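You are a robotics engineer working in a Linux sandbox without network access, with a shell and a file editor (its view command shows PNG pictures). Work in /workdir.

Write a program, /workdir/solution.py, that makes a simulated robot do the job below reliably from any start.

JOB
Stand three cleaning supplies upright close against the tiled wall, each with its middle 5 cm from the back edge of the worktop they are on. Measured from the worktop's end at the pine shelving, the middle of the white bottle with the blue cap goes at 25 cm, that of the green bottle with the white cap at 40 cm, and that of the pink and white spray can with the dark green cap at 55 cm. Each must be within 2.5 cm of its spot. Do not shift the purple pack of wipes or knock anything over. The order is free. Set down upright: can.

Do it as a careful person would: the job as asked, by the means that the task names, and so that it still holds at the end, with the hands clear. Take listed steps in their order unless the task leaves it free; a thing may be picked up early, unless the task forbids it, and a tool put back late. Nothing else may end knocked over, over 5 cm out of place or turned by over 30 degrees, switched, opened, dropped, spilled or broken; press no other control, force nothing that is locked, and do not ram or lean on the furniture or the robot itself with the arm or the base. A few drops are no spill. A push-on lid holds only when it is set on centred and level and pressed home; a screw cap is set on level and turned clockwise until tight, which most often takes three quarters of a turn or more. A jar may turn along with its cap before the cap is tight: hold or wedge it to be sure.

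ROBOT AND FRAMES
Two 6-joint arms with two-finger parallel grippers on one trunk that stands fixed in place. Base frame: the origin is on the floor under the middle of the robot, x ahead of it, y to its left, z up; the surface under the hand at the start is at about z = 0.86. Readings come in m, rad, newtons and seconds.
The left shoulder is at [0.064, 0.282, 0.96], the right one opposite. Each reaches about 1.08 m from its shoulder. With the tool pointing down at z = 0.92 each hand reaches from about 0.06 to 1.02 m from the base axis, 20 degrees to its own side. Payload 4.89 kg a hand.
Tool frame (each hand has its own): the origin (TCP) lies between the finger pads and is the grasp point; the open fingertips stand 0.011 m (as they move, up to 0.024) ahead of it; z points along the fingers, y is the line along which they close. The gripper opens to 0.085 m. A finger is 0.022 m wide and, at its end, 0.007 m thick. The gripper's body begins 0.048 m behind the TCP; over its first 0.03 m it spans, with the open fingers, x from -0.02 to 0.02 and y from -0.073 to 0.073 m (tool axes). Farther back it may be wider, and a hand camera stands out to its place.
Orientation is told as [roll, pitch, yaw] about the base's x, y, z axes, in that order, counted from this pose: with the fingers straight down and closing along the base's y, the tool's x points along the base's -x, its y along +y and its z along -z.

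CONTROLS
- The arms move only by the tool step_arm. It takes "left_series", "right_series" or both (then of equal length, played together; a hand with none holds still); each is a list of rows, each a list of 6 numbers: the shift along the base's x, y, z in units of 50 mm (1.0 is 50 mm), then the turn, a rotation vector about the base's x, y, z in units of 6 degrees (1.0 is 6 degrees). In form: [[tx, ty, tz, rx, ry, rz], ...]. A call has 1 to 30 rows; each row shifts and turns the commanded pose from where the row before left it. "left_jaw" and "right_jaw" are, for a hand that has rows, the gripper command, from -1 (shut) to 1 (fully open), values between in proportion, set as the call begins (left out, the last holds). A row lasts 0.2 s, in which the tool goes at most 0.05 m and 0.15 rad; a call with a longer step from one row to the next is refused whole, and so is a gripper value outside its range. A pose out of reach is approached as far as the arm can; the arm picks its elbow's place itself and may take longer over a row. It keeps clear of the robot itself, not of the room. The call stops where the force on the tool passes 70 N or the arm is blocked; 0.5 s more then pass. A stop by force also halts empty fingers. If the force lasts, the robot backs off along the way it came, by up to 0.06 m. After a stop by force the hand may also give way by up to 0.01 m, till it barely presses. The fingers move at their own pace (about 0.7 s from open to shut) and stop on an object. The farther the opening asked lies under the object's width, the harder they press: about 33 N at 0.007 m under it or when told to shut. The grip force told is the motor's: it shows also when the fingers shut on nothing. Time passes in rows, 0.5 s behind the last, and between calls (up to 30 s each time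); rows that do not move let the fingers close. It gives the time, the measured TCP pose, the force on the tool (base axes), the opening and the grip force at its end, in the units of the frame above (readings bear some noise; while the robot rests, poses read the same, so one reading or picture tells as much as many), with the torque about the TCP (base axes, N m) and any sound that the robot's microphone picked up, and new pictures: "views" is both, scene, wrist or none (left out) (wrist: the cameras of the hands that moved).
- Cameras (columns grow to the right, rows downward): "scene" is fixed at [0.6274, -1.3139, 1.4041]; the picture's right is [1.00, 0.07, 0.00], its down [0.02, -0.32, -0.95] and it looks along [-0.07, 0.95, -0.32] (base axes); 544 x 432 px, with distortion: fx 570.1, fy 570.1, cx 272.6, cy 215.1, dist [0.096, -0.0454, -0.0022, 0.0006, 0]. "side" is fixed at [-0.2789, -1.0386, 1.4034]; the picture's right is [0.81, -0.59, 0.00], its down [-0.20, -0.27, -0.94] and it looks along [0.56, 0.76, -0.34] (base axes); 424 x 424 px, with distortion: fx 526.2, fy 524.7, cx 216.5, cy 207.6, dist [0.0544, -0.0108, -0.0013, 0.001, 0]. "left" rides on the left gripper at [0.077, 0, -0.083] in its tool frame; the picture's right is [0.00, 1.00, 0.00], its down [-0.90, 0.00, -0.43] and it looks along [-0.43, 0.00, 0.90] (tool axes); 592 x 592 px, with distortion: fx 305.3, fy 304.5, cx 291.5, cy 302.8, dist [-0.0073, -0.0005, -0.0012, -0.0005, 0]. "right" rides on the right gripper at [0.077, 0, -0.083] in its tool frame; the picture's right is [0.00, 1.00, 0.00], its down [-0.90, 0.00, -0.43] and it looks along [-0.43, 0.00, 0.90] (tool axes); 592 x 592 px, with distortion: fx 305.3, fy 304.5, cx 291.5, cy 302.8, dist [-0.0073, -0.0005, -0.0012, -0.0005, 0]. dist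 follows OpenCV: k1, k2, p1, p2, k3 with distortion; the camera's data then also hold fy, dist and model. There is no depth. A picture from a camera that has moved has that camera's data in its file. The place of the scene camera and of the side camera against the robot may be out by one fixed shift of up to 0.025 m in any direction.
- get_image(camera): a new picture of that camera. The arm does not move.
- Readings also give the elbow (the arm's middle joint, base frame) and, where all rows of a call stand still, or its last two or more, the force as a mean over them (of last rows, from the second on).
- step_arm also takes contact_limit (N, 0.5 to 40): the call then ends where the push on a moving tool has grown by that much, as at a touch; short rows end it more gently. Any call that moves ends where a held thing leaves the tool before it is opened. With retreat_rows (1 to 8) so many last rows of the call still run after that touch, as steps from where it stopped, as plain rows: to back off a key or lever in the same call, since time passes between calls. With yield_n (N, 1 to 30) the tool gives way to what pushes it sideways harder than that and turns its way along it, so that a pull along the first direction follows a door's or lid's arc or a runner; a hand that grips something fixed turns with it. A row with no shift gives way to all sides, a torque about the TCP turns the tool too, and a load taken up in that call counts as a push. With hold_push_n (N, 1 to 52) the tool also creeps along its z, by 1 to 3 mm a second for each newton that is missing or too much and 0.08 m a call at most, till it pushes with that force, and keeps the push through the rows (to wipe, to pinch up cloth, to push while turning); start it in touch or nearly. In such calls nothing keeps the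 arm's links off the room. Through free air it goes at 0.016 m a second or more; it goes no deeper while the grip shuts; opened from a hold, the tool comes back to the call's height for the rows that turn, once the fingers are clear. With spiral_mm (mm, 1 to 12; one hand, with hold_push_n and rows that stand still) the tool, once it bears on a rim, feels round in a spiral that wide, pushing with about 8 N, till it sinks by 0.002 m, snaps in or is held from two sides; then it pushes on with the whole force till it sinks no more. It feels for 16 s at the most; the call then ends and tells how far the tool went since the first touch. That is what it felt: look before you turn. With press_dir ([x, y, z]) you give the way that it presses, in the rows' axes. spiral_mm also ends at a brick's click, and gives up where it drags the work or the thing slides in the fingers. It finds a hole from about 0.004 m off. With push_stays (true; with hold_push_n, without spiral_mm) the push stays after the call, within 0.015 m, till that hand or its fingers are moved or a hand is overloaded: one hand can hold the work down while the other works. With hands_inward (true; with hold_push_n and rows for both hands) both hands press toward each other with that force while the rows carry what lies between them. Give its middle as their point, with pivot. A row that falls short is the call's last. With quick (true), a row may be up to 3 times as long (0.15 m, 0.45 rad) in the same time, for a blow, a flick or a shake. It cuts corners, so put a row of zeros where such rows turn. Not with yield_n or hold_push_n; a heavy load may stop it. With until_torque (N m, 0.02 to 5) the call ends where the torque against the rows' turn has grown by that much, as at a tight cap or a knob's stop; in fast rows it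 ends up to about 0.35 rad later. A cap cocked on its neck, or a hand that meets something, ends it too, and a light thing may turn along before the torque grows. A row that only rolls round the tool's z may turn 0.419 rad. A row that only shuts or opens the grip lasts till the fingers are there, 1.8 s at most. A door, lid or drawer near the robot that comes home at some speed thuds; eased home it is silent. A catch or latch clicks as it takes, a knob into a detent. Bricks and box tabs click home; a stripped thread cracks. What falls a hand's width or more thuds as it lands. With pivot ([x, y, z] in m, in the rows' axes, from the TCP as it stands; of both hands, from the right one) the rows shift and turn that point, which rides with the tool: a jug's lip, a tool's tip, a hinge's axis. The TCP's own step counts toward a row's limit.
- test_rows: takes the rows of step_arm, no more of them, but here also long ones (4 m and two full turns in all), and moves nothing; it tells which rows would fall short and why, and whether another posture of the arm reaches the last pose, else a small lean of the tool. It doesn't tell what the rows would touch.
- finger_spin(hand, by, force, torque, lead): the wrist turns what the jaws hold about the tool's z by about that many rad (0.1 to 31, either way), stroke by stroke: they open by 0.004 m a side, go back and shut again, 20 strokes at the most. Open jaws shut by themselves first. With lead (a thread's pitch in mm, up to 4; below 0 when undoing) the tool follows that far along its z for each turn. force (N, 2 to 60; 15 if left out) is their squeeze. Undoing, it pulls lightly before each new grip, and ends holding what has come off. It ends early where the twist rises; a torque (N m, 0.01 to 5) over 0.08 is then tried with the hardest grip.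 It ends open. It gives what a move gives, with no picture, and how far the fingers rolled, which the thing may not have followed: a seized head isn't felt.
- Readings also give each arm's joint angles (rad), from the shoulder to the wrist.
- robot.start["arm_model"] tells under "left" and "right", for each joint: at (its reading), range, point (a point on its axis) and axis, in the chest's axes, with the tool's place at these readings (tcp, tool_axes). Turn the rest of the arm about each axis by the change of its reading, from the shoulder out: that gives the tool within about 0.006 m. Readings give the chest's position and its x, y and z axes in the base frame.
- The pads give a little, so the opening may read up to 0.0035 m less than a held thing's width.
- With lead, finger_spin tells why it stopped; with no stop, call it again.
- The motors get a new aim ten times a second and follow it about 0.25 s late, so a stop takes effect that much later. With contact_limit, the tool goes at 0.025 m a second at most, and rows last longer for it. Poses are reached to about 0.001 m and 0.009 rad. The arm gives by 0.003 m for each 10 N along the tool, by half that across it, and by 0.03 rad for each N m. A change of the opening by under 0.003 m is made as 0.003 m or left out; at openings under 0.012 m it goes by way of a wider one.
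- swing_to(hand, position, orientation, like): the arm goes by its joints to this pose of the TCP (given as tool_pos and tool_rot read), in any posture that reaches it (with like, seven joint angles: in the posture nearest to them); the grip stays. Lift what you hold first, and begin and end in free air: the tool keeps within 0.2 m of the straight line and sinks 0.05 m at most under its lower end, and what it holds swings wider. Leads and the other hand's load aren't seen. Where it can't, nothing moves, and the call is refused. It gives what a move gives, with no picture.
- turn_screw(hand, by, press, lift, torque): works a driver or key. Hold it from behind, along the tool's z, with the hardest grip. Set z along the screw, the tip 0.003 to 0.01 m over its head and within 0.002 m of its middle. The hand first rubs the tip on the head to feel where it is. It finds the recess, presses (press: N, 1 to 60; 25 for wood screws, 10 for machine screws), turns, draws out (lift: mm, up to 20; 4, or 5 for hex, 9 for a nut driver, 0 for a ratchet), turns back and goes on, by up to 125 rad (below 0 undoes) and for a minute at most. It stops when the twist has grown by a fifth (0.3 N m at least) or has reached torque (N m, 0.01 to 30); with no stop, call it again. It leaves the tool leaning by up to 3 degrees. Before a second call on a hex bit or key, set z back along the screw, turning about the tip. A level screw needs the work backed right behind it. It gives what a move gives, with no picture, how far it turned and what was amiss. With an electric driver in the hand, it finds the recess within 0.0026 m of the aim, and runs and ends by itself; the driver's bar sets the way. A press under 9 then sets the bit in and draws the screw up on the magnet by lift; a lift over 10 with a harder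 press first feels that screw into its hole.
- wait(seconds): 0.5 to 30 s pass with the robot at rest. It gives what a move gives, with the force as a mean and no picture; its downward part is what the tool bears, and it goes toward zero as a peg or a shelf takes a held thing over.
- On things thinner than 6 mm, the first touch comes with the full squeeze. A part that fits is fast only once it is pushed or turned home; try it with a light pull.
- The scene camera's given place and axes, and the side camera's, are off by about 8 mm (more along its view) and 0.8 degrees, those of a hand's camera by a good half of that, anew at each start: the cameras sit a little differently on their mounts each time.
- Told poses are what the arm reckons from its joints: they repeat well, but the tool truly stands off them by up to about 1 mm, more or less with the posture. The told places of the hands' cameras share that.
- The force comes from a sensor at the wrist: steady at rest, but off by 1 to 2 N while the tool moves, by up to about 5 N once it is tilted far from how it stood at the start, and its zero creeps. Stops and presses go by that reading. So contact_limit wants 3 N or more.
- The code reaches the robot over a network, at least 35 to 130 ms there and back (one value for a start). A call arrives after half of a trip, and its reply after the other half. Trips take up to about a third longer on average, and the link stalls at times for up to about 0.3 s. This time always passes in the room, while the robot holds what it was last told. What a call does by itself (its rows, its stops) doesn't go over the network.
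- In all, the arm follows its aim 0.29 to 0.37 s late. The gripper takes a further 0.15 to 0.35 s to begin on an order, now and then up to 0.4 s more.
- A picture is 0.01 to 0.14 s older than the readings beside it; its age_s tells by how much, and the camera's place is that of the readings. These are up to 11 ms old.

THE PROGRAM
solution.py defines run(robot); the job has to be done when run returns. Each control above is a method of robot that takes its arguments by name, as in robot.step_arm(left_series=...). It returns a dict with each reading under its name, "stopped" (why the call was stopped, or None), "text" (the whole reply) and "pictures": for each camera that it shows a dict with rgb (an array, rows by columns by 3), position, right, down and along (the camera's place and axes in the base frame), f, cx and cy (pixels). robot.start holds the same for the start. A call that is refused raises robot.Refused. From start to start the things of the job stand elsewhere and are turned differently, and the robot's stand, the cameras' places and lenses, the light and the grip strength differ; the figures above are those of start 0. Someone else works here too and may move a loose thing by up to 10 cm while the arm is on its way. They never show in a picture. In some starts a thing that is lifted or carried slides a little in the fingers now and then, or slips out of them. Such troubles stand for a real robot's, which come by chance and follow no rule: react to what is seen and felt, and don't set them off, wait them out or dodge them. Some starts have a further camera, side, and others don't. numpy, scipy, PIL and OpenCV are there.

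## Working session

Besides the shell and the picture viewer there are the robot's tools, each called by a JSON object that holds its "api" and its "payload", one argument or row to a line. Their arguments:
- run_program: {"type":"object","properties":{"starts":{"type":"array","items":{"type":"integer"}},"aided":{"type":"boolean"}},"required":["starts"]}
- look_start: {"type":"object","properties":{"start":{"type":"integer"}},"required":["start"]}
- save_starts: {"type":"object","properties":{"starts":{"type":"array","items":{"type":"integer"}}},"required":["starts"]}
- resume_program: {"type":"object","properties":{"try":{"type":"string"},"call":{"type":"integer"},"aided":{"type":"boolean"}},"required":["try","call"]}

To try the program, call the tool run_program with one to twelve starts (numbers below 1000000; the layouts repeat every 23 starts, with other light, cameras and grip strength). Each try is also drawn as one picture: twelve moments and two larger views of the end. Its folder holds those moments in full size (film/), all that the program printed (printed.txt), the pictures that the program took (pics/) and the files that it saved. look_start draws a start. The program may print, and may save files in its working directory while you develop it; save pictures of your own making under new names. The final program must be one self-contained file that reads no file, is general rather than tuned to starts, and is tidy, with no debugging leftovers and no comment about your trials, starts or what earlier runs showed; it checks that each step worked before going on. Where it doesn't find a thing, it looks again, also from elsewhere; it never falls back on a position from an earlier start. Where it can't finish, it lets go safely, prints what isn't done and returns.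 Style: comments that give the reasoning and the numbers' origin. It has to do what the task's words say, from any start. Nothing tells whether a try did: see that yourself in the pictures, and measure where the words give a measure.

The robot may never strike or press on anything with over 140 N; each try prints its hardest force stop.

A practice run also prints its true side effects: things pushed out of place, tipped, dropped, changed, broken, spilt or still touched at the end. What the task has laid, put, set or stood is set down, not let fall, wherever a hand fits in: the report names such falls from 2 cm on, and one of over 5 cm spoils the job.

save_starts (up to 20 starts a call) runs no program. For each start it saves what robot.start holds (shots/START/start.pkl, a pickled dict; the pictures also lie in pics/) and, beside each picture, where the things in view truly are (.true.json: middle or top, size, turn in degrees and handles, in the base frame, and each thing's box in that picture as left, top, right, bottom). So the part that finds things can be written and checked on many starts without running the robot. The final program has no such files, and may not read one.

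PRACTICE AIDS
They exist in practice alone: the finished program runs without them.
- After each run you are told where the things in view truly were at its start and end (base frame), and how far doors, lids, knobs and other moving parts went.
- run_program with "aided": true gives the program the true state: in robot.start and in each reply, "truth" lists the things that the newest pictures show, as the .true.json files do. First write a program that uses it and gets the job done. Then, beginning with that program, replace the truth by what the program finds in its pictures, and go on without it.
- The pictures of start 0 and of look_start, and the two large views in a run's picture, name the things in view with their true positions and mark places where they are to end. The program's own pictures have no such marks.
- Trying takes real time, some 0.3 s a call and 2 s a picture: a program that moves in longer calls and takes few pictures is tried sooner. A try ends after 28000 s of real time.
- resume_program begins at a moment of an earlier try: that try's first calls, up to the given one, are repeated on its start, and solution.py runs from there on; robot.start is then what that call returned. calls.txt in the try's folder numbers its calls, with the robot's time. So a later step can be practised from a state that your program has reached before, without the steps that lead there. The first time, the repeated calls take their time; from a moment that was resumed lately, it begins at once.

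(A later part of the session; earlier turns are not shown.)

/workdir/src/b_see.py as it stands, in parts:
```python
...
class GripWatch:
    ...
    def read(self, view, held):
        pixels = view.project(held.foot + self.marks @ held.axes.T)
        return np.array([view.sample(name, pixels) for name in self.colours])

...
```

```bash
cd /workdir; cat src/b_see.py; cat src/y_drop.py; cat src/z_dev.py; cat lg.sh build.sh
```

```text
# ---------------------------------------------------------------------------------------------
# Seeing
# ---------------------------------------------------------------------------------------------

# The worktop's colour under neutral light. It fills much of every picture, so scaling a picture
# to it takes out the camera's brightness and colour cast.
WOOD_RGB = np.array([0.53, 0.455, 0.353], np.float32)
# (hue, its half range in degrees, least saturation), from the histograms of such pictures
HUES = {"green": (117, 20, 0.22), "teal": (183, 14, 0.25), "blue": (223, 10, 0.30),
        "pink": (346, 22, 0.16), "wood": (35, 14, 0.17)}
WHITE_WEIGHT = 0.65  # less than a colour's, so that a coloured part stands out against the tiles
TCP_IN_CAMERA = np.array([0, 0.034, 0.108])  # from the camera's told place on the gripper
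FINGERS_ROW, PALM_ROW = 0.56, 0.86  # they show only below these shares of a picture's height
# The corners of an open finger's black pad in the tool's frame: 22 mm wide, with a rounded end.
PAD = np.array([(side * x, FULL_OPENING / 2 + y, z) for side in (-1, 1) for y in (0, 0.0017)
                for x, z in ((0.011, -0.026), (0.011, 0.006), (0.0095, 0.0095), (0.006, 0.011))])


def ramp(value, zero, one):
    return np.clip((value - zero) / (one - zero), 0, 1)


def colour_maps(picture, opening):
    """How much each pixel is of each colour and of each supply's colours; NaN where the black
    gripper hides the room. "dark" alone covers the gripper too."""
    rgb = cv2.GaussianBlur(np.asarray(picture["rgb"], np.float32), (0, 0), 0.7) + 1
    red, green, blue = np.moveaxis(rgb, -1, 0)
    wooden = (red > 50) & (abs(green / red - 0.87) < 0.11) & (abs(blue / red - 0.63) < 0.18)
    rgb *= WOOD_RGB / np.median(rgb[wooden], axis=0) if wooden.mean() > 0.01 else 1 / 255
    hue, saturation, value = np.moveaxis(cv2.cvtColor(rgb, cv2.COLOR_RGB2HSV), -1, 0)
    maps = {"white": ramp(saturation, 0.24, 0.12) * ramp(value, 0.22, 0.32), "light": np.log(value)}
    for name, (middle, half, least) in HUES.items():
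        maps[name] = (ramp(abs((hue - middle + 180) % 360 - 180), half + 10, half)
                      * ramp(saturation, least - 0.06, least + 0.06) * ramp(value, 0.08, 0.13))
    for supply in SUPPLIES:
        maps[supply] = np.minimum(sum(map(maps.get, supply.colours)) + WHITE_WEIGHT * maps["white"], 1)
    black = ((value < 0.25) & (saturation < np.maximum(0.3, 0.04 / value))).astype(np.uint8)
    black[:int(FINGERS_ROW * len(black))] = 0
    # What is black between the fingers, which are up to 0.13 m away, belongs to the room.
    between = abs(np.arange(black.shape[1]) - picture["cx"]) < (opening / 2 - 0.005) / 0.13 * picture["f"]
    black[:int(PALM_ROW * len(black)), between] = 0
    hidden = cv2.dilate(cv2.morphologyEx(black, cv2.MORPH_OPEN, np.ones((9, 9))), np.ones((15, 15)))
    for image in maps.values():
        image[hidden > 0] = np.nan
    return maps | {"dark": ramp(value, 0.45, 0.15)}


@dataclass(frozen=True, eq=False)
class View:
    """A hand camera's picture, with the camera's place, its axes as columns, and its lens."""
    maps: dict
    position: np.ndarray
    axes: np.ndarray
    focal: np.ndarray
    centre: np.ndarray
    distortion: np.ndarray

    @classmethod
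    def of(cls, picture, opening):
        return cls(colour_maps(picture, opening), np.array(picture["position"]),
                   np.column_stack([picture[key] for key in ("right", "down", "along")]),
                   np.array([picture["f"], picture.get("fy", picture["f"])]),
                   np.array([picture["cx"], picture["cy"]]), np.array(picture.get("dist", np.zeros(5))))

    def remounted(self, shift, turn):
        """The same picture from a camera that sits off its told place, in its own axes. The turn is
        about the TCP, so that it hardly moves the fingers in the picture."""
        axes = self.axes @ Rotation.from_rotvec(turn).as_matrix()
        position = self.position + self.axes @ shift + (self.axes - axes) @ TCP_IN_CAMERA
        return replace(self, position=position, axes=axes)

    def project(self, points):
        local = (points - self.position) @ self.axes
        flat = np.clip(local[..., :2] / np.maximum(local[..., 2:], 1e-3), -3, 3)
        k1, k2, p1, p2, _ = self.distortion
        square = np.minimum((flat ** 2).sum(-1, keepdims=True), 2.5)  # the lens model ends with the picture
        bent = flat * (1 + k1 * square + k2 * square ** 2 + 2 * flat @ [[p2], [p1]]) + square * [p2, p1]
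        return (bent * self.focal + self.centre).astype(np.float32)

    def cast(self, pixel, z):
        """Where a pixel's ray meets the level z, but for the slight distortion."""
        ray = self.axes @ np.r_[(pixel - self.centre) / self.focal, 1]
        return self.position + ray * (z - self.position[2]) / min(ray[2], -1e-3)

    def sample(self, name, pixels):
        """A map's values at a grid of pixels, NaN outside the picture."""
        return cv2.remap(self.maps[name], pixels.astype(np.float32), None, cv2.INTER_LINEAR,
                         borderValue=np.nan)

    def outline(self, corners, count=48):
        """Pixels evenly round the picture of a convex solid, and the outward normals there."""
        hull = cv2.convexHull(self.project(corners))[:, 0]
        edges = np.roll(hull, -1, axis=0) - hull
        lengths = np.hypot(*edges.T) + 1e-6
        ends = np.cumsum(lengths)
        stations = (np.arange(count) + 0.5) / count * ends[-1]
        edge = np.searchsorted(ends, stations)
        ways = edges[edge] / lengths[edge, None]
        return hull[edge] + ways * (stations - ends[edge] + lengths[edge])[:, None], ways[:, ::-1] * [1, -1]

    def contrast(self, name, corners, reach):
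        """By how much a map is higher inside a solid's outline than outside, looking `reach` to
        both sides. Hidden parts count as no contrast."""
        points, normals = self.outline(corners)
        width = max(reach * self.focal[0] / np.linalg.norm(corners.mean(axis=0) - self.position), 2)
        offsets = np.array([-1, -0.6, -0.25, 0.25, 0.6, 1]) * width
        values = self.sample(name, points[:, None] + offsets[:, None] * normals[:, None])
        return np.nansum(values @ np.repeat([1 / 3, -1 / 3], 3)) / len(points)

    def filling(self, name, corners):
        """The shares of a solid's picture that are of a map's colour and that are in sight."""
        points, _ = self.outline(corners)
        middle = points.mean(axis=0)
        values = self.sample(name, middle + np.array([[0.3], [0.6], [0.8]]) * (points - middle)[:, None])
        return np.mean(values > WHITE_WEIGHT / 2), np.isfinite(values).mean()


def fit(score, start, units, reaches):
    """The numbers near `start` that make score(numbers, reach) greatest, from coarse to fine.
    `units` are steps in the numbers that each move an outline by about 0.01 m."""
    numbers, units = np.array(start, float), np.array(units)
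    for reach in reaches:
        simplex = numbers / units + np.vstack([0 * units, np.eye(len(units))]) * reach / 0.01
        options = {"initial_simplex": simplex, "xatol": 10 * reach, "fatol": 1, "maxfev": 60 * len(units)}
        numbers = units * minimize(lambda x: -score(x * units, reach), simplex[0],
                                   method="Nelder-Mead", options=options).x
    return numbers


def grain(view, reach):
    """The wood's pattern, at the scale `reach`, on a 3 mm grid of the worktop within the arms' reach."""
    grid = np.stack(np.meshgrid(np.arange(0.25, 1, 0.003), np.arange(-0.6, 0.5, 0.003), [WORKTOP_Z]), -1)
    pixels = view.project(grid[:, :, 0])
    wood = cv2.erode((view.sample("wood", pixels) > 0.5).astype(np.float32), np.ones((3, 3)))
    light = np.nan_to_num(view.sample("light", pixels)) * wood
    fine, coarse = (cv2.GaussianBlur(light, (0, 0), cells) / (cv2.GaussianBlur(wood, (0, 0), cells) + 1e-6)
                    for cells in np.array([0.5, 2]) * reach / 0.003)
    return np.clip((fine - coarse) * wood, -0.05, 0.05)  # the edges of shadows count no more than grain


def find_mount(views, tools):
    """How a camera sits off its told place, as (shift, turn). The shift puts the open fingers' pads
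    where the pictures show them; the turn makes the worktop's grain agree between the pictures.
    `tools` are the TCP and the tool's axes at each picture."""
    def pads(shift, reach):
        return sum(view.remounted(shift, turn).contrast("dark", tcp + PAD * (1, side, 1) @ axes.T, reach)
                   for view, (tcp, axes) in zip(views, tools) for side in (-1, 1))

    def grains(turn, reach):
        pairs = itertools.combinations([grain(view.remounted(shift, turn), reach) for view in views], 2)
        matches = [(a * b).sum() / np.sqrt((a * a)[b != 0].sum() * (b * b)[a != 0].sum() + 1) for a, b in pairs]
        return np.mean(matches) - 0.01 * np.square(turn / DEG).sum()  # in doubt, it sits as told

    turn = np.zeros(3)
    play = np.linspace(-0.007, 0.007, 5)  # the mounts are told to be off by 5 mm, more along the view
    shift = max(itertools.product(play, play, 2 * play), key=lambda shift: pads(shift, 0.004))
    shift = fit(pads, shift, [0.01, 0.01, 0.025], (0.003, 0.0015, 0.0008))
    if len(views) > 1:
        turn = fit(grains, turn, [DEG, DEG, 2 * DEG], (0.005, 0.003))
        shift = fit(pads, shift, [0.01, 0.01, 0.025], (0.0008,))
    return shift, turn


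def parts(placement):
    """For the body and the cap: the name of its map, its corners, and its share of the outline."""
    supply = placement.supply
    return [(supply, placement.surface(supply.body), 0.65),
            (supply.cap_colour, placement.surface(supply.cap), 0.35)]


def agreement(views, placement, reach):
    return sum(share * view.contrast(name, corners, reach)
               for name, corners, share in parts(placement) for view in views)


def likeness(views, placement):
    """From 0 to 1: how well the pictures bear out that the supply is there, where it is in sight."""
    coloured, in_sight, shares = np.transpose([
        (*np.sum([view.filling(name, corners) for view in views], axis=0), share)
        for name, corners, share in parts(placement)])
    if in_sight[0] < 0.2:
        return 0.0
    fillings = (coloured + 0.1) / (in_sight + 0.1)  # a cap that is out of sight doesn't count
    return agreement(views, placement, 0.007) / (in_sight @ shares) * np.sqrt(fillings.prod())


def refit(views, placement, freedoms=3, reaches=(0.012, 0.005, 0.002)):
    """The placement, moved to where the pictures show it by the first `freedoms` of: x, y and yaw,
    and, for a supply that has fallen across something, its height and its slope."""
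    def build(x, y, turn=0, rise=0, slope=0):
        turned = placement.turned(turn * UP + slope * heading(placement.yaw - np.pi / 2), placement.middle)
        return replace(turned, foot=turned.foot + (x, y, rise))

    units = [0.01, 0.01, (30 if placement.upright else 8) * DEG, 0.01, 8 * DEG]
    units = units[:2 if placement.upright and placement.supply.is_round else freedoms]
    return build(*fit(lambda numbers, reach: agreement(views, build(*numbers), reach),
                      np.zeros(len(units)), units, reaches))


class GripWatch:
    """Follows a supply between the pads, where it can slide and swing. Its foot is mostly out of
    the holding hand's picture, so its labels are matched to how they looked when it was gripped."""

    UNITS = np.array([0.02, 0.015, 8 * DEG, 5 * DEG, 15 * DEG])  # height, back, tilt, sideways lean, spin

    def __init__(self, view, pose, grasp):
        supply = grasp.supply
        heights = np.arange(0.004, supply.height, 0.003)
        rings = np.column_stack([heights, *supply.half_widths(heights)])
        held = grasp.held_at(pose)
        points = held.surface(rings, FINE_CIRCLE).reshape(len(rings), -1, 3)
        outward, to_camera = points - held.at(heights[:, None])[:, None], view.position - points
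        facing = (outward * to_camera).sum(axis=-1) > 0
        self.marks = ((points[facing] - held.foot) @ held.axes)[None]
        self.grasp, self.colours = grasp, ("white", *supply.colours)
        self.looks = self.read(view, held)

    def read(self, view, held):
        pixels = view.project(held.foot + self.marks @ held.axes.T)
        return np.array([view.sample(name, pixels) for name in self.colours])

    def has_slid(self, view, pose):
        """Whether the supply sits differently than at the last look; `grasp` is brought up to date."""
        build = lambda height, back, tilt: replace(self.grasp, height=height, back=back, tilt=tilt)
        before = np.array([self.grasp.height, self.grasp.back, self.grasp.tilt, 0, 0])
        # In doubt it hasn't moved. One that hangs upright may slide, but its weight keeps it so.
        doubts = 0.009 / self.UNITS * ((1, 2, 3, 0.5, 0.5) if self.grasp.held_at(pose).upright else 1)

        def score(numbers, reach):
            held = build(*numbers[:3]).held_at(pose)
            across = np.cross(tool_axes(pose)[:, 1], held.axes[:, 2])
            held = held.turned(numbers[3] * across + numbers[4] * held.axes[:, 2], pose[:3])
            misses = np.square(self.read(view, held) - self.looks).ravel()
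            mismatch = np.nanmean(np.r_[misses, [0.7] * (len(misses) // 20)])  # few marks in sight prove nothing
            return 0.3 * agreement([view], held, reach) - mismatch - np.linalg.norm((numbers - before) * doubts)

        starts = [before + (slide, 0, swing * DEG, lean * DEG, 0) for slide in np.arange(0, 0.07, 0.008)
                  for swing in range(-24, 25, 8) for lean in (-4, 0, 4)]
        starts = [before] + sorted(starts, key=lambda numbers: -score(numbers, 0.006))[:2]
        fitted = [fit(score, start, self.UNITS, (0.005, 0.002)) for start in starts]
        after = max(fitted, key=lambda numbers: score(numbers, 0.003))[:3]
        slid = (abs(after - before[:3]) > (0.007, 0.007, 4 * DEG)).any()  # more than the fit's scatter
        if slid:
            self.grasp = build(*after)
        return slid


def guesses(view, supply, room):
    """For each patch of the supply's telltale colour, the placement that explains it best: standing,
    lying flat and lying on edge. From one place these can look alike."""
    colour, height = supply.telltale
    _, _, stats, centres = cv2.connectedComponentsWithStats((view.maps[colour] > 0.5).astype(np.uint8))
    for patch in np.argsort(-stats[1:, cv2.CC_STAT_AREA])[:8] + 1:
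        if stats[patch, cv2.CC_STAT_AREA] < 40:
            break
        standing, flat, on_edge = [], [], []
        for rise, turn in itertools.product((-0.03, 0, 0.03), np.arange(0, 180, 45) * DEG):
            x, y, _ = view.cast(centres[patch], WORKTOP_Z + height + rise)
            standing.append(Placement.standing(supply, x, y, room.yaw + turn))
        for level, yaw in itertools.product((WORKTOP_Z, PLATE_Z), np.arange(0, 360, 15) * DEG):
            x, y, _ = view.cast(centres[patch], level + 0.03) + (supply.height / 2 - height) * heading(yaw)
            flat.append(Placement.lying(supply, x, y, yaw, level))
            on_edge.append(Placement.lying(supply, x, y, yaw, level, on_edge=True))
        for kind in (standing, flat) if supply.is_round else (standing, flat, on_edge):
            yield from sorted(filter(room.bears, kind), key=lambda p: -agreement([view], p, 0.015))[:1]


def find(views, supply, room):
    """The supply's most likely placement and its likeness."""
    rough = [refit([view], guess, reaches=[0.012]) for view in views for guess in guesses(view, supply, room)]
    rough.sort(key=lambda placement: -likeness(views, placement))
    fitted = [refit(views, placement) for placement in rough[:6]]
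    for lying in [placement for placement in fitted if not placement.upright]:
        propped = refit(views, lying, freedoms=5)
        if propped.middle[2] > lying.middle[2] + 0.007:  # less is within the fit's scatter
            fitted.append(propped)
    merit = lambda placement: max(agreement(views, placement, 0.004), 0) * likeness(views, placement)
    best = max(filter(room.bears, fitted), key=merit, default=None)
    return best, likeness(views, best) if best else 0.0


def beside(views, name, line, way, reach):
    """For each view and each point of a line, a map's mean toward `way` and its mean away from it."""
    points = line[:, None] + np.array([[1], [0.6], [0.25], [-0.25], [-0.6], [-1]]) * reach * way
    values = np.array([view.sample(name, view.project(points)) for view in views])
    return values[..., :3].mean(axis=-1), values[..., 3:].mean(axis=-1)


def back_edge(views, room, reach):
    """The length of the room's back edge that shows wood in front of white tiles, over all views."""
    line, way = room.point(0, np.arange(0, 1, 0.02)), -heading(room.yaw)
    wood, white = (np.subtract(*beside(views, name, line, way, reach)) for name in ("wood", "white"))
    return 0.02 * np.nansum(np.minimum(wood, -white))


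def end_edge(views, room, reach):
    """The length of the room's end that shows wood beside something darker: a gap, a lower shelf
    or the floor. The step is capped, so that what counts is its length."""
    line, way = room.point(np.arange(0.25, WORKTOP_DEPTH, 0.01), 0), heading(room.yaw - np.pi / 2)
    step = np.clip(np.subtract(*beside(views, "light", line, way, reach)) / 0.2, -1, 1)
    return 0.01 * np.nansum(step * beside(views, "wood", line, way, 0.03)[0])


def find_room(views):
    """The room whose edges the pictures show, or None. It is sought all over the arms' reach."""
    rooms = [Room(x, 0.5, yaw) for x in np.arange(0.6, 1.3, 0.01) for yaw in np.arange(-15, 16, 2.5) * DEG]
    rough = max(rooms, key=lambda room: back_edge(views, room, 0.02))
    x, yaw = fit(lambda n, reach: back_edge(views, Room(n[0], rough.y, n[1]), reach),
                 [rough.x, rough.yaw], [0.01, DEG], (0.012, 0.006))
    rooms = [Room(*Room(x, rough.y, yaw).point(0, along)[:2], yaw) for along in np.arange(-0.5, 0.5, 0.003)]
    rough = max(rooms, key=lambda room: end_edge(views, room, 0.008))
    both = lambda n, reach: back_edge(views, Room(*n), reach) + end_edge(views, Room(*n), reach)
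    room = Room(*fit(both, [rough.x, rough.y, rough.yaw], [0.01, 0.01, DEG], (0.006, 0.004)))
    return room if min(back_edge(views, room, 0.008), end_edge(views, room, 0.008)) > 0.2 else None


def is_bare(views, placement, leaving):
    """Whether the worktop under a placement, and 0.04 m around it, shows as wood from somewhere.
    What the supply itself covers where it is `leaving` from is free as well."""
    spheres = placement.spheres()
    rings = (spheres[:, None, :3] + (spheres[:, None, 3:] + margin) * CIRCLE for margin in (-0.01, 0.015, 0.04))
    points = np.vstack(list(rings)) * (1, 1, 0) + WORKTOP_Z * UP
    wood = np.nan_to_num([view.sample("wood", view.project(points)) for view in views]).max(axis=0) > 0.5
    covered = cdist(points[..., :2].reshape(-1, 2), leaving.spheres()[:, :2]).min(axis=1) < 0.045
    return (wood.ravel() | covered).all()

# ---- practice only: lets each supply fall once on its way, to exercise the recovery ----
_set_down, _dropped = Job.set_down, set()
def set_down(self, hand, watch, goals):
    u = watch.grasp.supply
    if u in _dropped or not watch.grasp.held_at(self.body.pose(hand)).upright:
        return _set_down(self, hand, watch, goals)
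    rng = np.random.default_rng(int(abs(self.room.x * 1e7)) + SUPPLIES.index(u))
    for _ in range(30):
        d, a = rng.uniform(.12, .24), rng.uniform(.28, .52)
        way = self.planner().carry(hand, watch.grasp, self.body.pose(hand), Placement.standing(u, *self.room.point(d, a)[:2], 0))
        if way:
            end = way[1][-3] + [0, 0, -.05, rng.choice([-1, 1]) * rng.uniform(24, 32) * DEG, 0]
            if self.planner().gap(hand, [way[1][-3], end], watch.grasp.width, watch.grasp, u, landing=True) > 0: break
    else:
        return _set_down(self, hand, watch, goals)
    _dropped.add(u); print('  DROP d%.2f a%.2f' % (d, a))
    self.body.move(hand, [*way[1][1:-2], end])
    self.body.set_jaws(hand, FULL_OPENING)
Job.set_down = set_down
_next, _dragged = Job.next_transfer, set()
def next_transfer(self):
    for u, p in self.placements.items():
        if not p.upright and u not in _dragged:
            _dragged.add(u)
            if t := self.by_dragging(p): return t
    return _next(self)
Job.next_transfer = next_transfer


# ---- development logging (not part of the final program) ----
import sys, pickle, time
_LOG = []
def _note(*a): _LOG.append(' '.join(map(str, a)))
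_perform, _look, _survey, _follow, _step, _run, _slid, _refit = Job.perform, Job.look, Job.survey, Body.follow, Body.step, run, GripWatch.has_slid, refit
_J = {}
def perform(self, t):
    g = t.grasp
    print('%s %s h%d t%d w%d yaw %d op%d ->%s %s' % (g.supply.name[:5], t.hand[0], g.height*1e3, g.tilt/DEG, g.across_wide, t.entry[-1][4]/DEG, t.opening*1e3, self.room.local(t.goal.foot)[:2].round(2), '' if t.goal.upright else 'DRAG' if t.dragged else 'lying'))
    p = self.placements[g.supply]
    if not p.upright: print('  lies', self.room.local(p.middle).round(3), int(p.yaw/DEG), 'E'*int(p.on_edge), int(np.arcsin(p.axes[2,2])/DEG))
    _note('PERFORM', g, t.hand)
    _perform(self, t)
def survey(self):
    _survey(self)
    _note('SURVEY', len(self.views), [(s.name[:5], p.at(.1).round(3).tolist(), int(p.yaw/DEG), p.upright, 'E'*int(p.on_edge), int(np.arcsin(min(p.axes[2,2],1))/DEG), round(float(likeness(self.views, p)), 2)) for s, p in self.placements.items()])
    if len(self.views) > 6: print('survey views', len(self.views), [s.name[:5] for s in self.placements])
def step(self, **k):
    r = _step(self, **k); h = 'left' if 'left_series' in k else 'right'
    _note('  step', h[0], 't=%.1f' % self.reading['clock'], self.pose(h).round(3).tolist(), 'w', self.opening(h), 'F', self.reading[h+'_ft_force'], {a: b for a, b in k.items() if 'series' not in a}, r or '')
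    if r and k.get('contact_limit') != 4: print('  stop t=%.0f' % self.reading['clock'], r[:70])
    return r
def has_slid(self, view, pose):
    r = _slid(self, view, pose); g = self.grasp
    _note('  watch', r, round(g.height, 3), round(g.back, 3), round(g.tilt/DEG))
    if r: print('  slid h%d b%d t%d' % (g.height*1e3, g.back*1e3, g.tilt/DEG))
    return r
_picture = Body.picture
_PICS = []
def picture(self, camera):
    p = _picture(self, camera); _note('  picture', len(_PICS), camera)
    _PICS.append(dict(hand=camera, pic=p, pose=self.pose(camera), opening=self.opening(camera), clock=self.reading['clock']))
    return p
_bear = Job.take_bearings
def take_bearings(self):
    _J['job'] = self; _bear(self); _note('ROOM', self.room, self.mounts); print('room %.3f %.3f %.1f' % (self.room.x, self.room.y, self.room.yaw/DEG))
def refit(views, placement, *a, **k):
    r = _refit(views, placement, *a, **k)
    if sys._getframe(1).f_code.co_name == 'reach_for': _note('  refit', r.at(.1).round(4).tolist(), int(r.yaw/DEG), len(views), round(float(likeness(views, r)), 2))
    return r
Job.perform, Job.survey, Body.step, GripWatch.has_slid, Body.picture, Job.take_bearings = perform, survey, step, has_slid, picture, take_bearings
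def run(robot):
    t0 = time.time()
    try: _run(robot)
    finally:
        j = _J['job']; print('clock %.0f real %.0f pics %d' % (j.body.reading['clock'], time.time()-t0, len(_PICS)))
        open('log.txt', 'w').write('\n'.join(_LOG)+'\n')
        pickle.dump(dict(pics=_PICS, room=j.room and (j.room.x, j.room.y, j.room.yaw), mounts=j.mounts), open('pics.pkl', 'wb'))
# lg.sh run fromtime totime
awk -v a=$2 -v b=$3 '{ if (match($0,/t=[0-9.]+/) && $1=="step") t=substr($0,RSTART+2,RLENGTH-2)+0; if (t>=a && t<=b) print }' runs/$1/log.txt | sed -e 's/^PERFORM.*height=/PERFORM h=/' -e 's/np.True_/T/g; s/np.False_/F/g; s/: the force on the tool changed.*/ CONTACT/; s/: the held thing left.*/ LEFT/; s/^  step //; s/ {} $//; s/contact_limit/cl/' | awk '/^  picture/{printf " pic%s", $2; next} /^  (watch|refit)/{printf " |%s", $0; next} {printf "\n%s", $0}' | cut -c1-210
echo
cd /workdir; cat src/a_head.py src/b_see.py src/c_plan.py src/d_body.py src/e_job.py ${1:+src/z_dev.py} > solution.py; python3 -c "import solution"; rm -rf __pycache__; wc -l solution.py
```

```bash
cd /workdir; sh lg.sh 015_start130 200 640 | cut -c1-220 | head -150
```

```text
l t=201.1 [0.706, -0.166, 1.031, 0.295, -1.297] w 0.085 F [0.6, 0.7, 0.5] pic29 |  refit [0.7039, -0.1651, 0.883] -74 1 0.3 |  refit [0.7045, -0.165, 0.883] -74 5 0.34
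l t=206.0 [0.704, -0.165, 0.937, -0.002, -1.292] w 0.085 F [0.1, 0.1, 0.2] {'cl': 6}  pic30 |  refit [0.7047, -0.1673, 0.883] -74 1 0.33 |  refit [0.7043, -0.1649, 0.883] -74 6 0.33
l t=209.2 [0.704, -0.164, 0.887, 0.003, -1.292] w 0.085 F [-0.1, 0.8, 0.3] {'cl': 6} 
l t=211.6 [0.704, -0.164, 0.887, 0.003, -1.292] w 0.0788 F [0.6, 0.5, 0.8] {'left_jaw': -1.0}  pic31
l t=213.3 [0.704, -0.164, 0.912, 0.005, -1.292] w 0.0788 F [0.5, 1.1, -7.5] pic32 |  watch False 0.1 0.004 90
l t=216.1 [0.704, -0.165, 1.049, 0.288, -1.291] w 0.0788 F [1.1, 0.4, -6.3] pic33 |  watch False 0.1 0.004 90
l t=220.2 [0.587, -0.088, 1.04, 0.204, -0.343] w 0.0788 F [1.0, 0.1, -6.6] pic34 |  watch False 0.1 0.004 90
l t=224.2 [0.47, -0.011, 1.031, 0.1, 0.612] w 0.0788 F [0.6, 0.2, -7.0] pic35 |  watch False 0.1 0.004 90
l t=228.3 [0.352, 0.064, 1.021, 0.002, 1.569] w 0.0788 F [1.2, 0.2, -6.7] pic36 |  watch False 0.1 0.004 90
l t=234.1 [0.353, 0.064, 0.913, -0.007, 1.569] w 0.0788 F [0.9, 0.8, -6.5] {'cl': 5}  pic37 |  watch False 0.1 0.004 90
l t=239.1 [0.353, 0.064, 0.887, 0.0, 1.571] w 0.0788 F [0.6, 0.4, -4.8] {'cl': 4} stopped in row 20 (left hand) CONTACT pic38 |  watch False 0.1 0.004 90
l t=241.9 [0.352, 0.064, 0.887, -0.007, 1.571] w 0.085 F [0.9, 1.2, 0.1] {'left_jaw': 1.0} 
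l t=245.1 [0.352, 0.064, 1.03, -0.007, 1.571] w 0.085 F [0.4, 0.2, -0.2]
l t=249.4 [0.27, 0.33, 1.42, 0.002, 0.004] w 0.085 F [0.5, -0.2, -0.5]
l t=253.0 [0.572, 0.116, 1.259, 0.382, 0.002] w 0.085 F [0.6, 0.7, 0.5]
r t=256.1 [0.572, -0.274, 1.26, 0.381, -0.003] w 0.085 F [0.9, 0.1, 0.0] pic39 pic40
l t=259.2 [0.361, 0.2, 1.37, -0.0, -0.005] w 0.085 F [0.7, 1.0, 0.2]
r t=261.8 [0.36, -0.25, 1.37, 0.002, 0.0] w 0.085 F [0.3, -0.5, 0.2] pic41 pic42
l t=268.4 [0.27, 0.33, 1.42, 0.002, -0.002] w 0.085 F [0.2, -0.3, 0.1]
r t=270.6 [0.27, -0.33, 1.419, 0.002, 0.0] w 0.085 F [0.4, 0.2, 0.2]
SURVEY 4 [('white', [0.354, 0.067, 0.883], 89, F, '', 0, 0.43), ('green', [0.269, -0.113, 0.96], 1, T, '', 89, 0.66), ('spray', [0.458, -0.172, 0.96], 0, T, '', 90, 0.64)]
PERFORM h=0.1, back=0.004, tilt=np.float64(0.9075712110370514), across_wide=True) right
r t=276.1 [0.353, 0.066, 1.03, -0.665, 1.564] w 0.085 F [-0.5, -0.4, -0.6] pic43 |  refit [0.3539, 0.0653, 0.883] 89 1 0.34 |  refit [0.3538, 0.0658, 0.883] 89 5 0.38
r t=280.9 [0.354, 0.066, 0.937, -0.667, 1.563] w 0.085 F [-0.4, -0.3, -0.2] {'cl': 6}  pic44 |  refit [0.3542, 0.0659, 0.883] 89 1 0.53 |  refit [0.3541, 0.0658, 0.883] 89 6 0.4
r t=284.1 [0.354, 0.066, 0.888, -0.656, 1.563] w 0.085 F [-0.5, -0.1, -0.4] {'cl': 6} 
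r t=286.7 [0.354, 0.066, 0.888, -0.656, 1.562] w 0.0792 F [-0.4, -0.2, -0.3] {'right_jaw': -1.0}  pic45
r t=288.5 [0.355, 0.066, 0.913, -0.656, 1.562] w 0.0792 F [-0.9, -0.2, -8.1] pic46 |  watch False 0.1 0.004 52
r t=292.2 [0.354, 0.066, 1.003, 0.122, 1.56] w 0.0792 F [0.0, -0.3, -6.9] pic47 |  watch False 0.1 0.004 52
r t=295.8 [0.354, 0.065, 1.095, 0.911, 1.554] w 0.0792 F [0.4, 0.0, -6.4] pic48 |  watch False 0.1 0.004 52
r t=299.1 [0.524, 0.075, 1.095, 0.906, 1.217] w 0.0792 F [0.7, 0.5, -6.2] pic49 |  watch False 0.1 0.004 52
r t=302.2 [0.694, 0.085, 1.094, 0.908, 0.871] w 0.0792 F [1.2, 0.6, -6.2] pic50 |  watch False 0.1 0.004 52
r t=304.8 [0.835, 0.092, 1.096, 0.91, 0.576] w 0.0175 F [2.0, 1.2, 0.3] {} stopped in row 7 (right hand) LEFT
r t=306.8 [0.835, 0.092, 1.096, 0.91, 0.576] w 0.0 F [2.4, 0.7, 0.1] {'right_jaw': -1.0} 
r t=308.9 [0.835, 0.092, 1.137, 0.91, 0.576] w 0.0 F [2.5, 1.1, -0.5]
r t=314.1 [0.27, -0.329, 1.419, -0.0, -0.0] w 0.0 F [0.3, 0.0, 0.2]
r t=317.1 [0.27, -0.329, 1.419, -0.0, 0.0] w 0.085 F [0.2, 0.4, 0.3] {'right_jaw': 1.0} 
l t=320.6 [0.572, 0.116, 1.261, 0.386, -0.001] w 0.085 F [0.3, 0.8, 0.2]
r t=323.8 [0.572, -0.275, 1.26, 0.386, -0.004] w 0.085 F [1.4, 0.5, -0.3] pic51 pic52
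l t=326.8 [0.36, 0.2, 1.369, 0.002, -0.002] w 0.085 F [1.1, 0.8, 0.0]
r t=329.4 [0.361, -0.25, 1.37, -0.005, 0.002] w 0.085 F [0.3, 0.1, 0.0] pic53 pic54
l t=337.2 [0.27, 0.33, 1.42, -0.0, -0.002] w 0.085 F [0.5, -0.1, 0.1]
r t=339.3 [0.27, -0.33, 1.42, -0.0, 0.002] w 0.085 F [-0.1, 0.1, 0.0]
SURVEY 4 [('white', [0.671, 0.042, 0.883], -146, F, '', 0, 0.58), ('green', [0.268, -0.115, 0.96], 5, T, '', 90, 0.58), ('spray', [0.458, -0.172, 0.96], 0, T, '', 90, 0.61)]
PERFORM h=0.112, back=0.004, tilt=np.float64(1.0122909661567112), across_wide=True) left
l t=346.4 [0.661, 0.037, 1.031, -0.562, -2.563] w 0.085 F [-0.1, 0.7, 0.3] pic55 |  refit [0.6712, 0.0429, 0.883] -146 1 0.49 |  refit [0.6712, 0.0428, 0.883] -146 5 0.57
l t=351.4 [0.662, 0.037, 0.937, -0.557, -2.562] w 0.085 F [0.3, 0.8, 0.0] {'cl': 6}  pic56 |  refit [0.6683, 0.0404, 0.883] -146 1 0.61 |  refit [0.6712, 0.0425, 0.883] -147 6 0.56
l t=354.7 [0.661, 0.036, 0.887, -0.557, -2.571] w 0.085 F [0.4, 0.9, 0.1] {'cl': 6} 
l t=357.3 [0.661, 0.036, 0.887, -0.557, -2.572] w 0.0792 F [0.5, 0.8, 0.1] {'left_jaw': -1.0}  pic57
l t=359.1 [0.661, 0.035, 0.912, -0.555, -2.571] w 0.0792 F [0.4, 0.7, -7.2] pic58 |  watch False 0.112 0.004 58
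l t=362.6 [0.661, 0.037, 1.152, -0.557, -2.571] w 0.0792 F [0.4, 0.4, -7.8] pic59 |  watch False 0.112 0.004 58
l t=366.7 [0.67, 0.036, 1.173, -0.164, -1.754] w 0.0792 F [0.3, 0.4, -7.0] pic60 |  watch False 0.112 0.004 58
l t=370.8 [0.677, 0.036, 1.194, 0.227, -0.941] w 0.0792 F [1.1, 0.8, -6.9] pic61 |  watch False 0.112 0.004 58
l t=374.8 [0.684, 0.036, 1.216, 0.616, -0.12] w 0.0788 F [0.4, 0.4, -7.0] pic62 |  watch False 0.112 0.004 58
l t=377.2 [0.688, 0.036, 1.225, 0.801, 0.256] w 0.0647 F [1.6, 1.3, -1.0] {} stopped in row 7 (left hand) LEFT
l t=379.2 [0.688, 0.035, 1.225, 0.803, 0.26] w 0.0 F [1.3, 1.3, -0.5] {'left_jaw': -1.0} 
l t=381.3 [0.688, 0.035, 1.265, 0.803, 0.26] w 0.0 F [0.8, 0.6, -1.1]
l t=385.4 [0.27, 0.33, 1.42, -0.005, -0.007] w 0.0 F [0.9, 0.0, 0.1]
l t=388.4 [0.27, 0.33, 1.42, -0.005, -0.007] w 0.0846 F [1.1, 0.1, 0.0] {'left_jaw': 1.0} 
l t=392.0 [0.572, 0.116, 1.26, 0.388, 0.003] w 0.0846 F [0.7, 0.4, -0.1]
r t=395.1 [0.572, -0.274, 1.26, 0.381, -0.002] w 0.085 F [1.2, 0.2, 0.0] pic63 pic64
l t=398.3 [0.36, 0.2, 1.37, -0.0, 0.0] w 0.0846 F [0.7, -0.4, 0.4]
r t=401.1 [0.36, -0.249, 1.37, 0.002, 0.003] w 0.085 F [0.3, -0.3, 0.2] pic65 pic66
l t=408.2 [0.27, 0.329, 1.42, 0.002, -0.0] w 0.0846 F [0.7, -0.2, 0.1]
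r t=410.3 [0.27, -0.331, 1.42, 0.002, 0.003] w 0.085 F [0.3, 0.4, -0.4]
SURVEY 4 [('white', [0.785, 0.032, 0.883], -1, F, '', 0, 0.29), ('green', [0.268, -0.115, 0.96], 6, T, '', 89, 0.59), ('spray', [0.458, -0.172, 0.96], 0, T, '', 90, 0.61)]
PERFORM h=0.1, back=0.004, tilt=np.float64(1.5707963267948966), across_wide=True) right
r t=417.0 [0.785, 0.033, 1.03, 0.288, -0.029] w 0.085 F [1.0, -0.1, -0.3] pic67 |  refit [0.7856, 0.0315, 0.883] -1 1 0.36 |  refit [0.7852, 0.0319, 0.883] -1 5 0.3
r t=422.0 [0.785, 0.031, 0.938, 0.005, -0.031] w 0.085 F [0.0, -0.4, 0.3] {'cl': 6}  pic68 |  refit [0.7864, 0.0308, 0.883] -1 1 0.34 |  refit [0.7853, 0.0316, 0.883] -1 6 0.3
r t=425.2 [0.785, 0.031, 0.887, -0.005, -0.024] w 0.085 F [0.2, 0.1, 0.7] {'cl': 6} 
r t=427.6 [0.785, 0.032, 0.888, -0.002, -0.024] w 0.0788 F [0.3, -0.4, 0.6] {'right_jaw': -1.0}  pic69
r t=429.3 [0.785, 0.032, 0.911, -0.005, -0.024] w 0.0788 F [0.0, 0.2, -7.1] pic70 |  watch False 0.1 0.004 90
r t=432.2 [0.786, 0.032, 1.049, 0.29, -0.024] w 0.0788 F [1.0, -0.1, -7.4] pic71 |  watch False 0.1 0.004 90
r t=436.1 [0.57, 0.086, 1.035, 0.147, 0.771] w 0.0788 F [1.2, -0.1, -6.5] pic72 |  watch True 0.109 0.006 88
r t=438.3 [0.57, 0.086, 1.042, 0.147, 0.771] w 0.0788 F [0.2, -0.1, -7.0] pic73 |  watch False 0.109 0.006 88
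r t=442.1 [0.352, 0.148, 1.024, -0.028, 1.566] w 0.0788 F [0.5, -0.6, -6.6] pic74 |  watch False 0.109 0.006 88
r t=448.0 [0.353, 0.147, 0.915, -0.032, 1.574] w 0.0788 F [-0.1, -0.4, -6.2] {'cl': 5}  pic75 |  watch False 0.109 0.006 88
r t=452.8 [0.353, 0.148, 0.891, -0.035, 1.575] w 0.0788 F [-0.6, -0.6, -4.9] {'cl': 4} stopped in row 19 (right hand) CONTACT pic76 |  watch False 0.109 0.006 88
r t=455.7 [0.353, 0.148, 0.891, -0.035, 1.575] w 0.085 F [-0.3, -0.2, 0.5] {'right_jaw': 1.0} 
r t=458.9 [0.353, 0.147, 1.03, -0.033, 1.575] w 0.085 F [-0.4, -0.1, -0.5]
r t=463.4 [0.269, -0.329, 1.42, -0.001, 0.0] w 0.085 F [-0.1, 0.3, -0.4]
l t=467.0 [0.573, 0.116, 1.26, 0.384, 0.004] w 0.0846 F [0.3, -0.1, -0.1]
r t=470.2 [0.572, -0.273, 1.26, 0.382, -0.004] w 0.085 F [0.9, 0.5, -0.4] pic77 pic78
l t=473.2 [0.361, 0.2, 1.37, -0.0, -0.002] w 0.0846 F [0.8, -0.4, -0.5]
r t=475.8 [0.36, -0.25, 1.37, 0.007, -0.003] w 0.085 F [0.1, -0.4, 0.0] pic79 pic80
l t=482.8 [0.27, 0.33, 1.42, -0.0, -0.004] w 0.0846 F [0.5, -0.1, -0.3]
r t=484.9 [0.27, -0.33, 1.42, -0.002, -0.003] w 0.085 F [0.3, 0.1, -0.1]
SURVEY 4 [('white', [0.351, 0.14, 0.883], 89, F, '', 0, 0.39), ('green', [0.268, -0.115, 0.96], 5, T, '', 90, 0.58), ('spray', [0.458, -0.173, 0.96], 0, T, '', 90, 0.63)]
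PERFORM h=0.1, back=0.004, tilt=np.float64(0.9075712110370514), across_wide=True) right
r t=490.2 [0.352, 0.141, 1.03, -0.665, 1.567] w 0.085 F [-0.3, -0.4, -0.6] pic81 |  refit [0.352, 0.1393, 0.883] 89 1 0.38 |  refit [0.3519, 0.1399, 0.883] 89 5 0.39
r t=495.1 [0.352, 0.14, 0.937, -0.665, 1.566] w 0.085 F [-0.5, -0.2, -0.7] {'cl': 6}  pic82 |  refit [0.3529, 0.1408, 0.883] 89 1 0.61 |  refit [0.3522, 0.14, 0.883] 89 6 0.4
r t=498.3 [0.353, 0.139, 0.887, -0.665, 1.556] w 0.085 F [-1.0, -0.5, -0.6] {'cl': 6} 
r t=500.6 [0.352, 0.14, 0.887, -0.665, 1.555] w 0.0792 F [-1.0, 0.3, -0.2] {'right_jaw': -1.0}  pic83
r t=502.4 [0.353, 0.14, 0.912, -0.663, 1.557] w 0.0792 F [-0.6, -0.1, -8.5] pic84 |  watch False 0.1 0.004 52
r t=504.4 [0.352, 0.14, 0.943, -0.401, 1.556] w 0.0289 F [-0.2, 0.2, -0.9] {} stopped in row 5 (right hand) LEFT
r t=506.4 [0.352, 0.14, 0.943, -0.401, 1.556] w 0.0 F [-0.5, 0.1, -1.1] {'right_jaw': -1.0} 
r t=511.4 [0.352, 0.14, 1.134, 0.314, 1.557] w 0.0 F [0.3, 0.1, 0.1]
r t=515.7 [0.27, -0.329, 1.419, -0.002, -0.004] w 0.0 F [0.3, 0.3, 0.0]
r t=518.5 [0.27, -0.329, 1.419, -0.002, -0.004] w 0.0846 F [0.1, 0.0, 0.3] {'right_jaw': 1.0} 
l t=522.0 [0.572, 0.115, 1.26, 0.386, 0.002] w 0.0846 F [0.2, 0.1, -0.1]
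r t=525.2 [0.573, -0.274, 1.26, 0.384, 0.001] w 0.0846 F [0.8, 0.5, 0.3] pic85 pic86
l t=528.2 [0.36, 0.2, 1.37, 0.004, 0.0] w 0.0846 F [0.8, -0.2, -0.1]
r t=531.0 [0.359, -0.25, 1.37, -0.0, 0.0] w 0.0846 F [0.8, 0.1, 0.0] pic87 pic88
l t=537.9 [0.271, 0.33, 1.421, -0.002, -0.001] w 0.0846 F [0.2, -0.2, 0.1]
r t=540.1 [0.27, -0.33, 1.421, 0.002, 0.0] w 0.0846 F [0.5, 0.3, 0.2]
SURVEY 4 [('white', [0.343, 0.14, 0.883], 92, F, '', 0, 0.41), ('green', [0.268, -0.114, 0.96], 1, T, '', 89, 0.58), ('spray', [0.458, -0.172, 0.96], 0, T, '', 90, 0.62)]
PERFORM h=0.1, back=0.004, tilt=np.float64(0.9075712110370514), across_wide=True) right
r t=545.6 [0.344, 0.14, 1.03, -0.667, 1.621] w 0.0846 F [-0.2, -0.2, -1.2] pic89 |  refit [0.3436, 0.1397, 0.883] 92 1 0.37 |  refit [0.3433, 0.1401, 0.883] 92 5 0.39
r t=550.6 [0.344, 0.14, 0.937, -0.665, 1.621] w 0.0846 F [-0.3, 0.2, -0.4] {'cl': 6}  pic90 |  refit [0.3442, 0.1407, 0.883] 92 1 0.64 |  refit [0.3434, 0.1402, 0.883] 92 6 0.41
r t=553.8 [0.343, 0.14, 0.887, -0.658, 1.621] w 0.0846 F [-0.5, 0.0, -0.4] {'cl': 6} 
r t=556.3 [0.343, 0.14, 0.887, -0.656, 1.621] w 0.0792 F [-0.3, 0.3, -0.3] {'right_jaw': -1.0}  pic91
r t=558.1 [0.344, 0.14, 0.911, -0.656, 1.621] w 0.0792 F [0.1, -0.4, -8.3] pic92 |  watch False 0.1 0.004 52
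r t=560.5 [0.343, 0.14, 0.963, -0.223, 1.623] w 0.0566 F [-0.1, 0.5, -0.8] {} stopped in row 7 (right hand) LEFT
r t=562.4 [0.343, 0.14, 0.963, -0.222, 1.623] w 0.0 F [-0.3, 0.1, -1.1] {'right_jaw': -1.0} 
r t=565.8 [0.343, 0.14, 1.135, -0.222, 1.623] w 0.0 F [-0.2, -0.1, -0.5]
r t=570.1 [0.27, -0.33, 1.42, -0.0, 0.0] w 0.0 F [0.3, 0.4, -0.5]
r t=572.9 [0.27, -0.33, 1.42, -0.0, 0.0] w 0.0846 F [0.3, 0.5, -0.1] {'right_jaw': 1.0} 
l t=576.5 [0.572, 0.115, 1.26, 0.384, 0.002] w 0.0846 F [0.3, 0.6, -0.2]
r t=579.6 [0.572, -0.274, 1.26, 0.382, -0.003] w 0.0846 F [0.7, 0.2, -0.4] pic93 pic94
l t=582.7 [0.36, 0.2, 1.37, 0.0, 0.001] w 0.0846 F [0.6, -0.7, 0.0]
r t=585.4 [0.36, -0.25, 1.37, 0.003, 0.002] w 0.0846 F [0.2, 0.0, 0.2] pic95 pic96
l t=592.4 [0.27, 0.33, 1.42, 0.002, 0.001] w 0.0846 F [0.5, 0.3, 0.2]
r t=594.5 [0.27, -0.33, 1.42, -0.002, 0.002] w 0.0846 F [0.6, 0.4, -0.1]
SURVEY 4 [('white', [0.344, 0.143, 0.883], 91, F, '', 0, 0.39), ('green', [0.267, -0.115, 0.96], 5, T, '', 89, 0.58), ('spray', [0.458, -0.172, 0.96], 0, T, '', 90, 0.64)]
PERFORM h=0.1, back=0.004, tilt=np.float64(0.9075712110370514), across_wide=True) right
r t=600.0 [0.343, 0.142, 1.03, -0.663, 1.6] w 0.0846 F [-0.7, -0.8, -0.7] pic97 |  refit [0.3441, 0.1421, 0.883] 91 1 0.38 |  refit [0.3441, 0.1427, 0.883] 92 5 0.39
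r t=605.0 [0.344, 0.142, 0.937, -0.663, 1.608] w 0.0846 F [-0.6, -0.1, 0.0] {'cl': 6}  pic98 |  refit [0.3452, 0.1433, 0.883] 91 1 0.62 |  refit [0.3445, 0.1426, 0.883] 92 6 0.4
r t=608.3 [0.345, 0.143, 0.887, -0.667, 1.599] w 0.0846 F [-0.8, -0.1, -0.5] {'cl': 6} 
r t=610.7 [0.345, 0.143, 0.887, -0.667, 1.599] w 0.0792 F [-0.7, -0.2, -0.4] {'right_jaw': -1.0}  pic99
r t=612.5 [0.345, 0.143, 0.912, -0.663, 1.6] w 0.0792 F [-0.7, 0.0, -8.2] pic100 |  watch False 0.1 0.004 52
r t=616.2 [0.345, 0.143, 1.004, 0.117, 1.6] w 0.0792 F [0.1, 0.2, -7.0] pic101 |  watch False 0.1 0.004 52
r t=618.2 [0.345, 0.143, 1.043, 0.454, 1.599] w 0.0647 F [0.6, 0.2, 0.5] {} stopped in row 5 (right hand) LEFT
r t=620.2 [0.345, 0.143, 1.043, 0.457, 1.6] w 0.0 F [0.1, 0.0, 0.5] {'right_jaw': -1.0} 
r t=622.7 [0.345, 0.143, 1.135, 0.457, 1.6] w 0.0 F [0.3, 0.3, 0.4]
r t=627.1 [0.27, -0.329, 1.42, 0.001, 0.0] w 0.0 F [-0.1, 0.4, -0.3]
r t=630.0 [0.27, -0.329, 1.42, 0.001, 0.0] w 0.085 F [-0.4, 0.5, 0.0] {'right_jaw': 1.0} 
l t=633.6 [0.572, 0.116, 1.26, 0.38, 0.004] w 0.0846 F [0.0, 0.1, 0.0]
r t=636.8 [0.572, -0.274, 1.26, 0.382, -0.001] w 0.085 F [1.1, 0.3, -0.3] pic102 pic103
l t=639.9 [0.36, 0.2, 1.371, 0.001, -0.002] w 0.0846 F [0.2, 0.2, -0.4]
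```

```bash
cd /workdir; cat tslides.py; cat > tstat.py <<'E'
import glob,re,collections
tab=collections.defaultdict(lambda:[0,0,0,[]])
for f in sorted(glob.glob('runs/01[0-9]_*/log.txt')+glob.glob('runs/0[2-9][0-9]_*/log.txt')):
    L=open(f).read().split('\nPERFORM')[1:]
    for b in L:
        b=b.split('\nSURVEY')[0]
        name=re.search(r"name='(\w+)",b); 
        if not name: continue
        name=name.group(1)
        m=re.search(r"\[([-\d., ]+)\] w ([\d.]+) F .*_jaw': -1.0",b)
        if not m: continue
        z=float(m.group(1).split(',')[2]); w=float(m.group(2))
        if w<.01: continue
        key=(name,'lying' if z<.93 else 'upright','wide' if w>.06 else 'thin')
        out='held thing left' in b or bool(re.search(r"w 0\.00\d* F|w 0\.0 F",b))
        slid='watch True' in b
        t=tab[key]; t[0]+=1; t[1]+=slid and not out; t[2]+=out
        if out: t[3].append(f.split('/')[1])
for k in sorted(tab): print(k,tab[k][:3],collections.Counter(tab[k][3]))
E
python3 tstat.py
```

```text
import re,glob,sys,os
for d in sorted(glob.glob('runs/0*_start*')):
    if not os.path.exists(d+'/log.txt') or d<sys.argv[1]: continue
    L=open(d+'/log.txt').read().split('PERFORM')[1:]
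    out=[]
    for blk in L:
        name=re.search(r"name='(\w+)",blk).group(1)[0]; h=float(re.search(r"height=(?:np.float64\()?([0-9.]+)",blk).group(1)); wide='across_wide=True' in blk.split('\n')[0]
        t=0;t0=None;ev=[];last=None;end=None;z=0
        for l in blk.split('\n'):
            m=re.search(r'step \w t=([0-9.]+) \[[^,]*, [^,]*, ([0-9.]+)',l)
            if m:
                t=float(m.group(1)); z=float(m.group(2))
                if "_jaw': -1" in l and t0 is None: t0=t
                elif t0 and end is None and "_jaw'" in l and "-1.0}" not in l: end=t
                if t0 and end is None and ('held thing left' in l or re.search(r'w 0\.0(0\d*)? ',l)): ev.append('OUT@%.0f z%.2f'%(t-t0,z)); end=t
            m=re.search(r'watch (?:np\.)?True_? ([-0-9.]+) ([-0-9.]+) ([-0-9]+)',l)
            if m and t0: ev.append('h%d,b%d,t%s@%.0f'%(float(m.group(1))*1e3,float(m.group(2))*1e3,m.group(3),t-t0))
        if t0: out.append('%s%d%s(%.0fs)%s'%(name,h*1e3,'W' if wide else '',(end or t)-t0,' '+' '.join(ev) if ev else ''))
    print(d[5:],' | '.join(out))
('green', 'lying', 'thin') [3, 0, 0] Counter()
('green', 'lying', 'wide') [17, 2, 4] Counter({'015_start126': 4})
('green', 'upright', 'thin') [31, 1, 7] Counter({'011_start46': 3, '011_start57': 1, '014_start119': 1, '014_start122': 1, '015_start130': 1})
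('green', 'upright', 'wide') [4, 0, 1] Counter({'013_start105': 1})
('spray', 'lying', 'thin') [5, 1, 0] Counter()
('spray', 'upright', 'thin') [33, 6, 1] Counter({'012_start82': 1})
('white', 'lying', 'thin') [5, 0, 2] Counter({'014_start122': 2})
('white', 'lying', 'wide') [14, 1, 8] Counter({'015_start130': 6, '013_start114': 2})
('white', 'upright', 'thin') [35, 5, 3] Counter({'013_start114': 1, '014_start119': 1, '015_start130': 1})
('white', 'upright', 'wide') [5, 0, 2] Counter({'012_start82': 1, '013_start105': 1})
```

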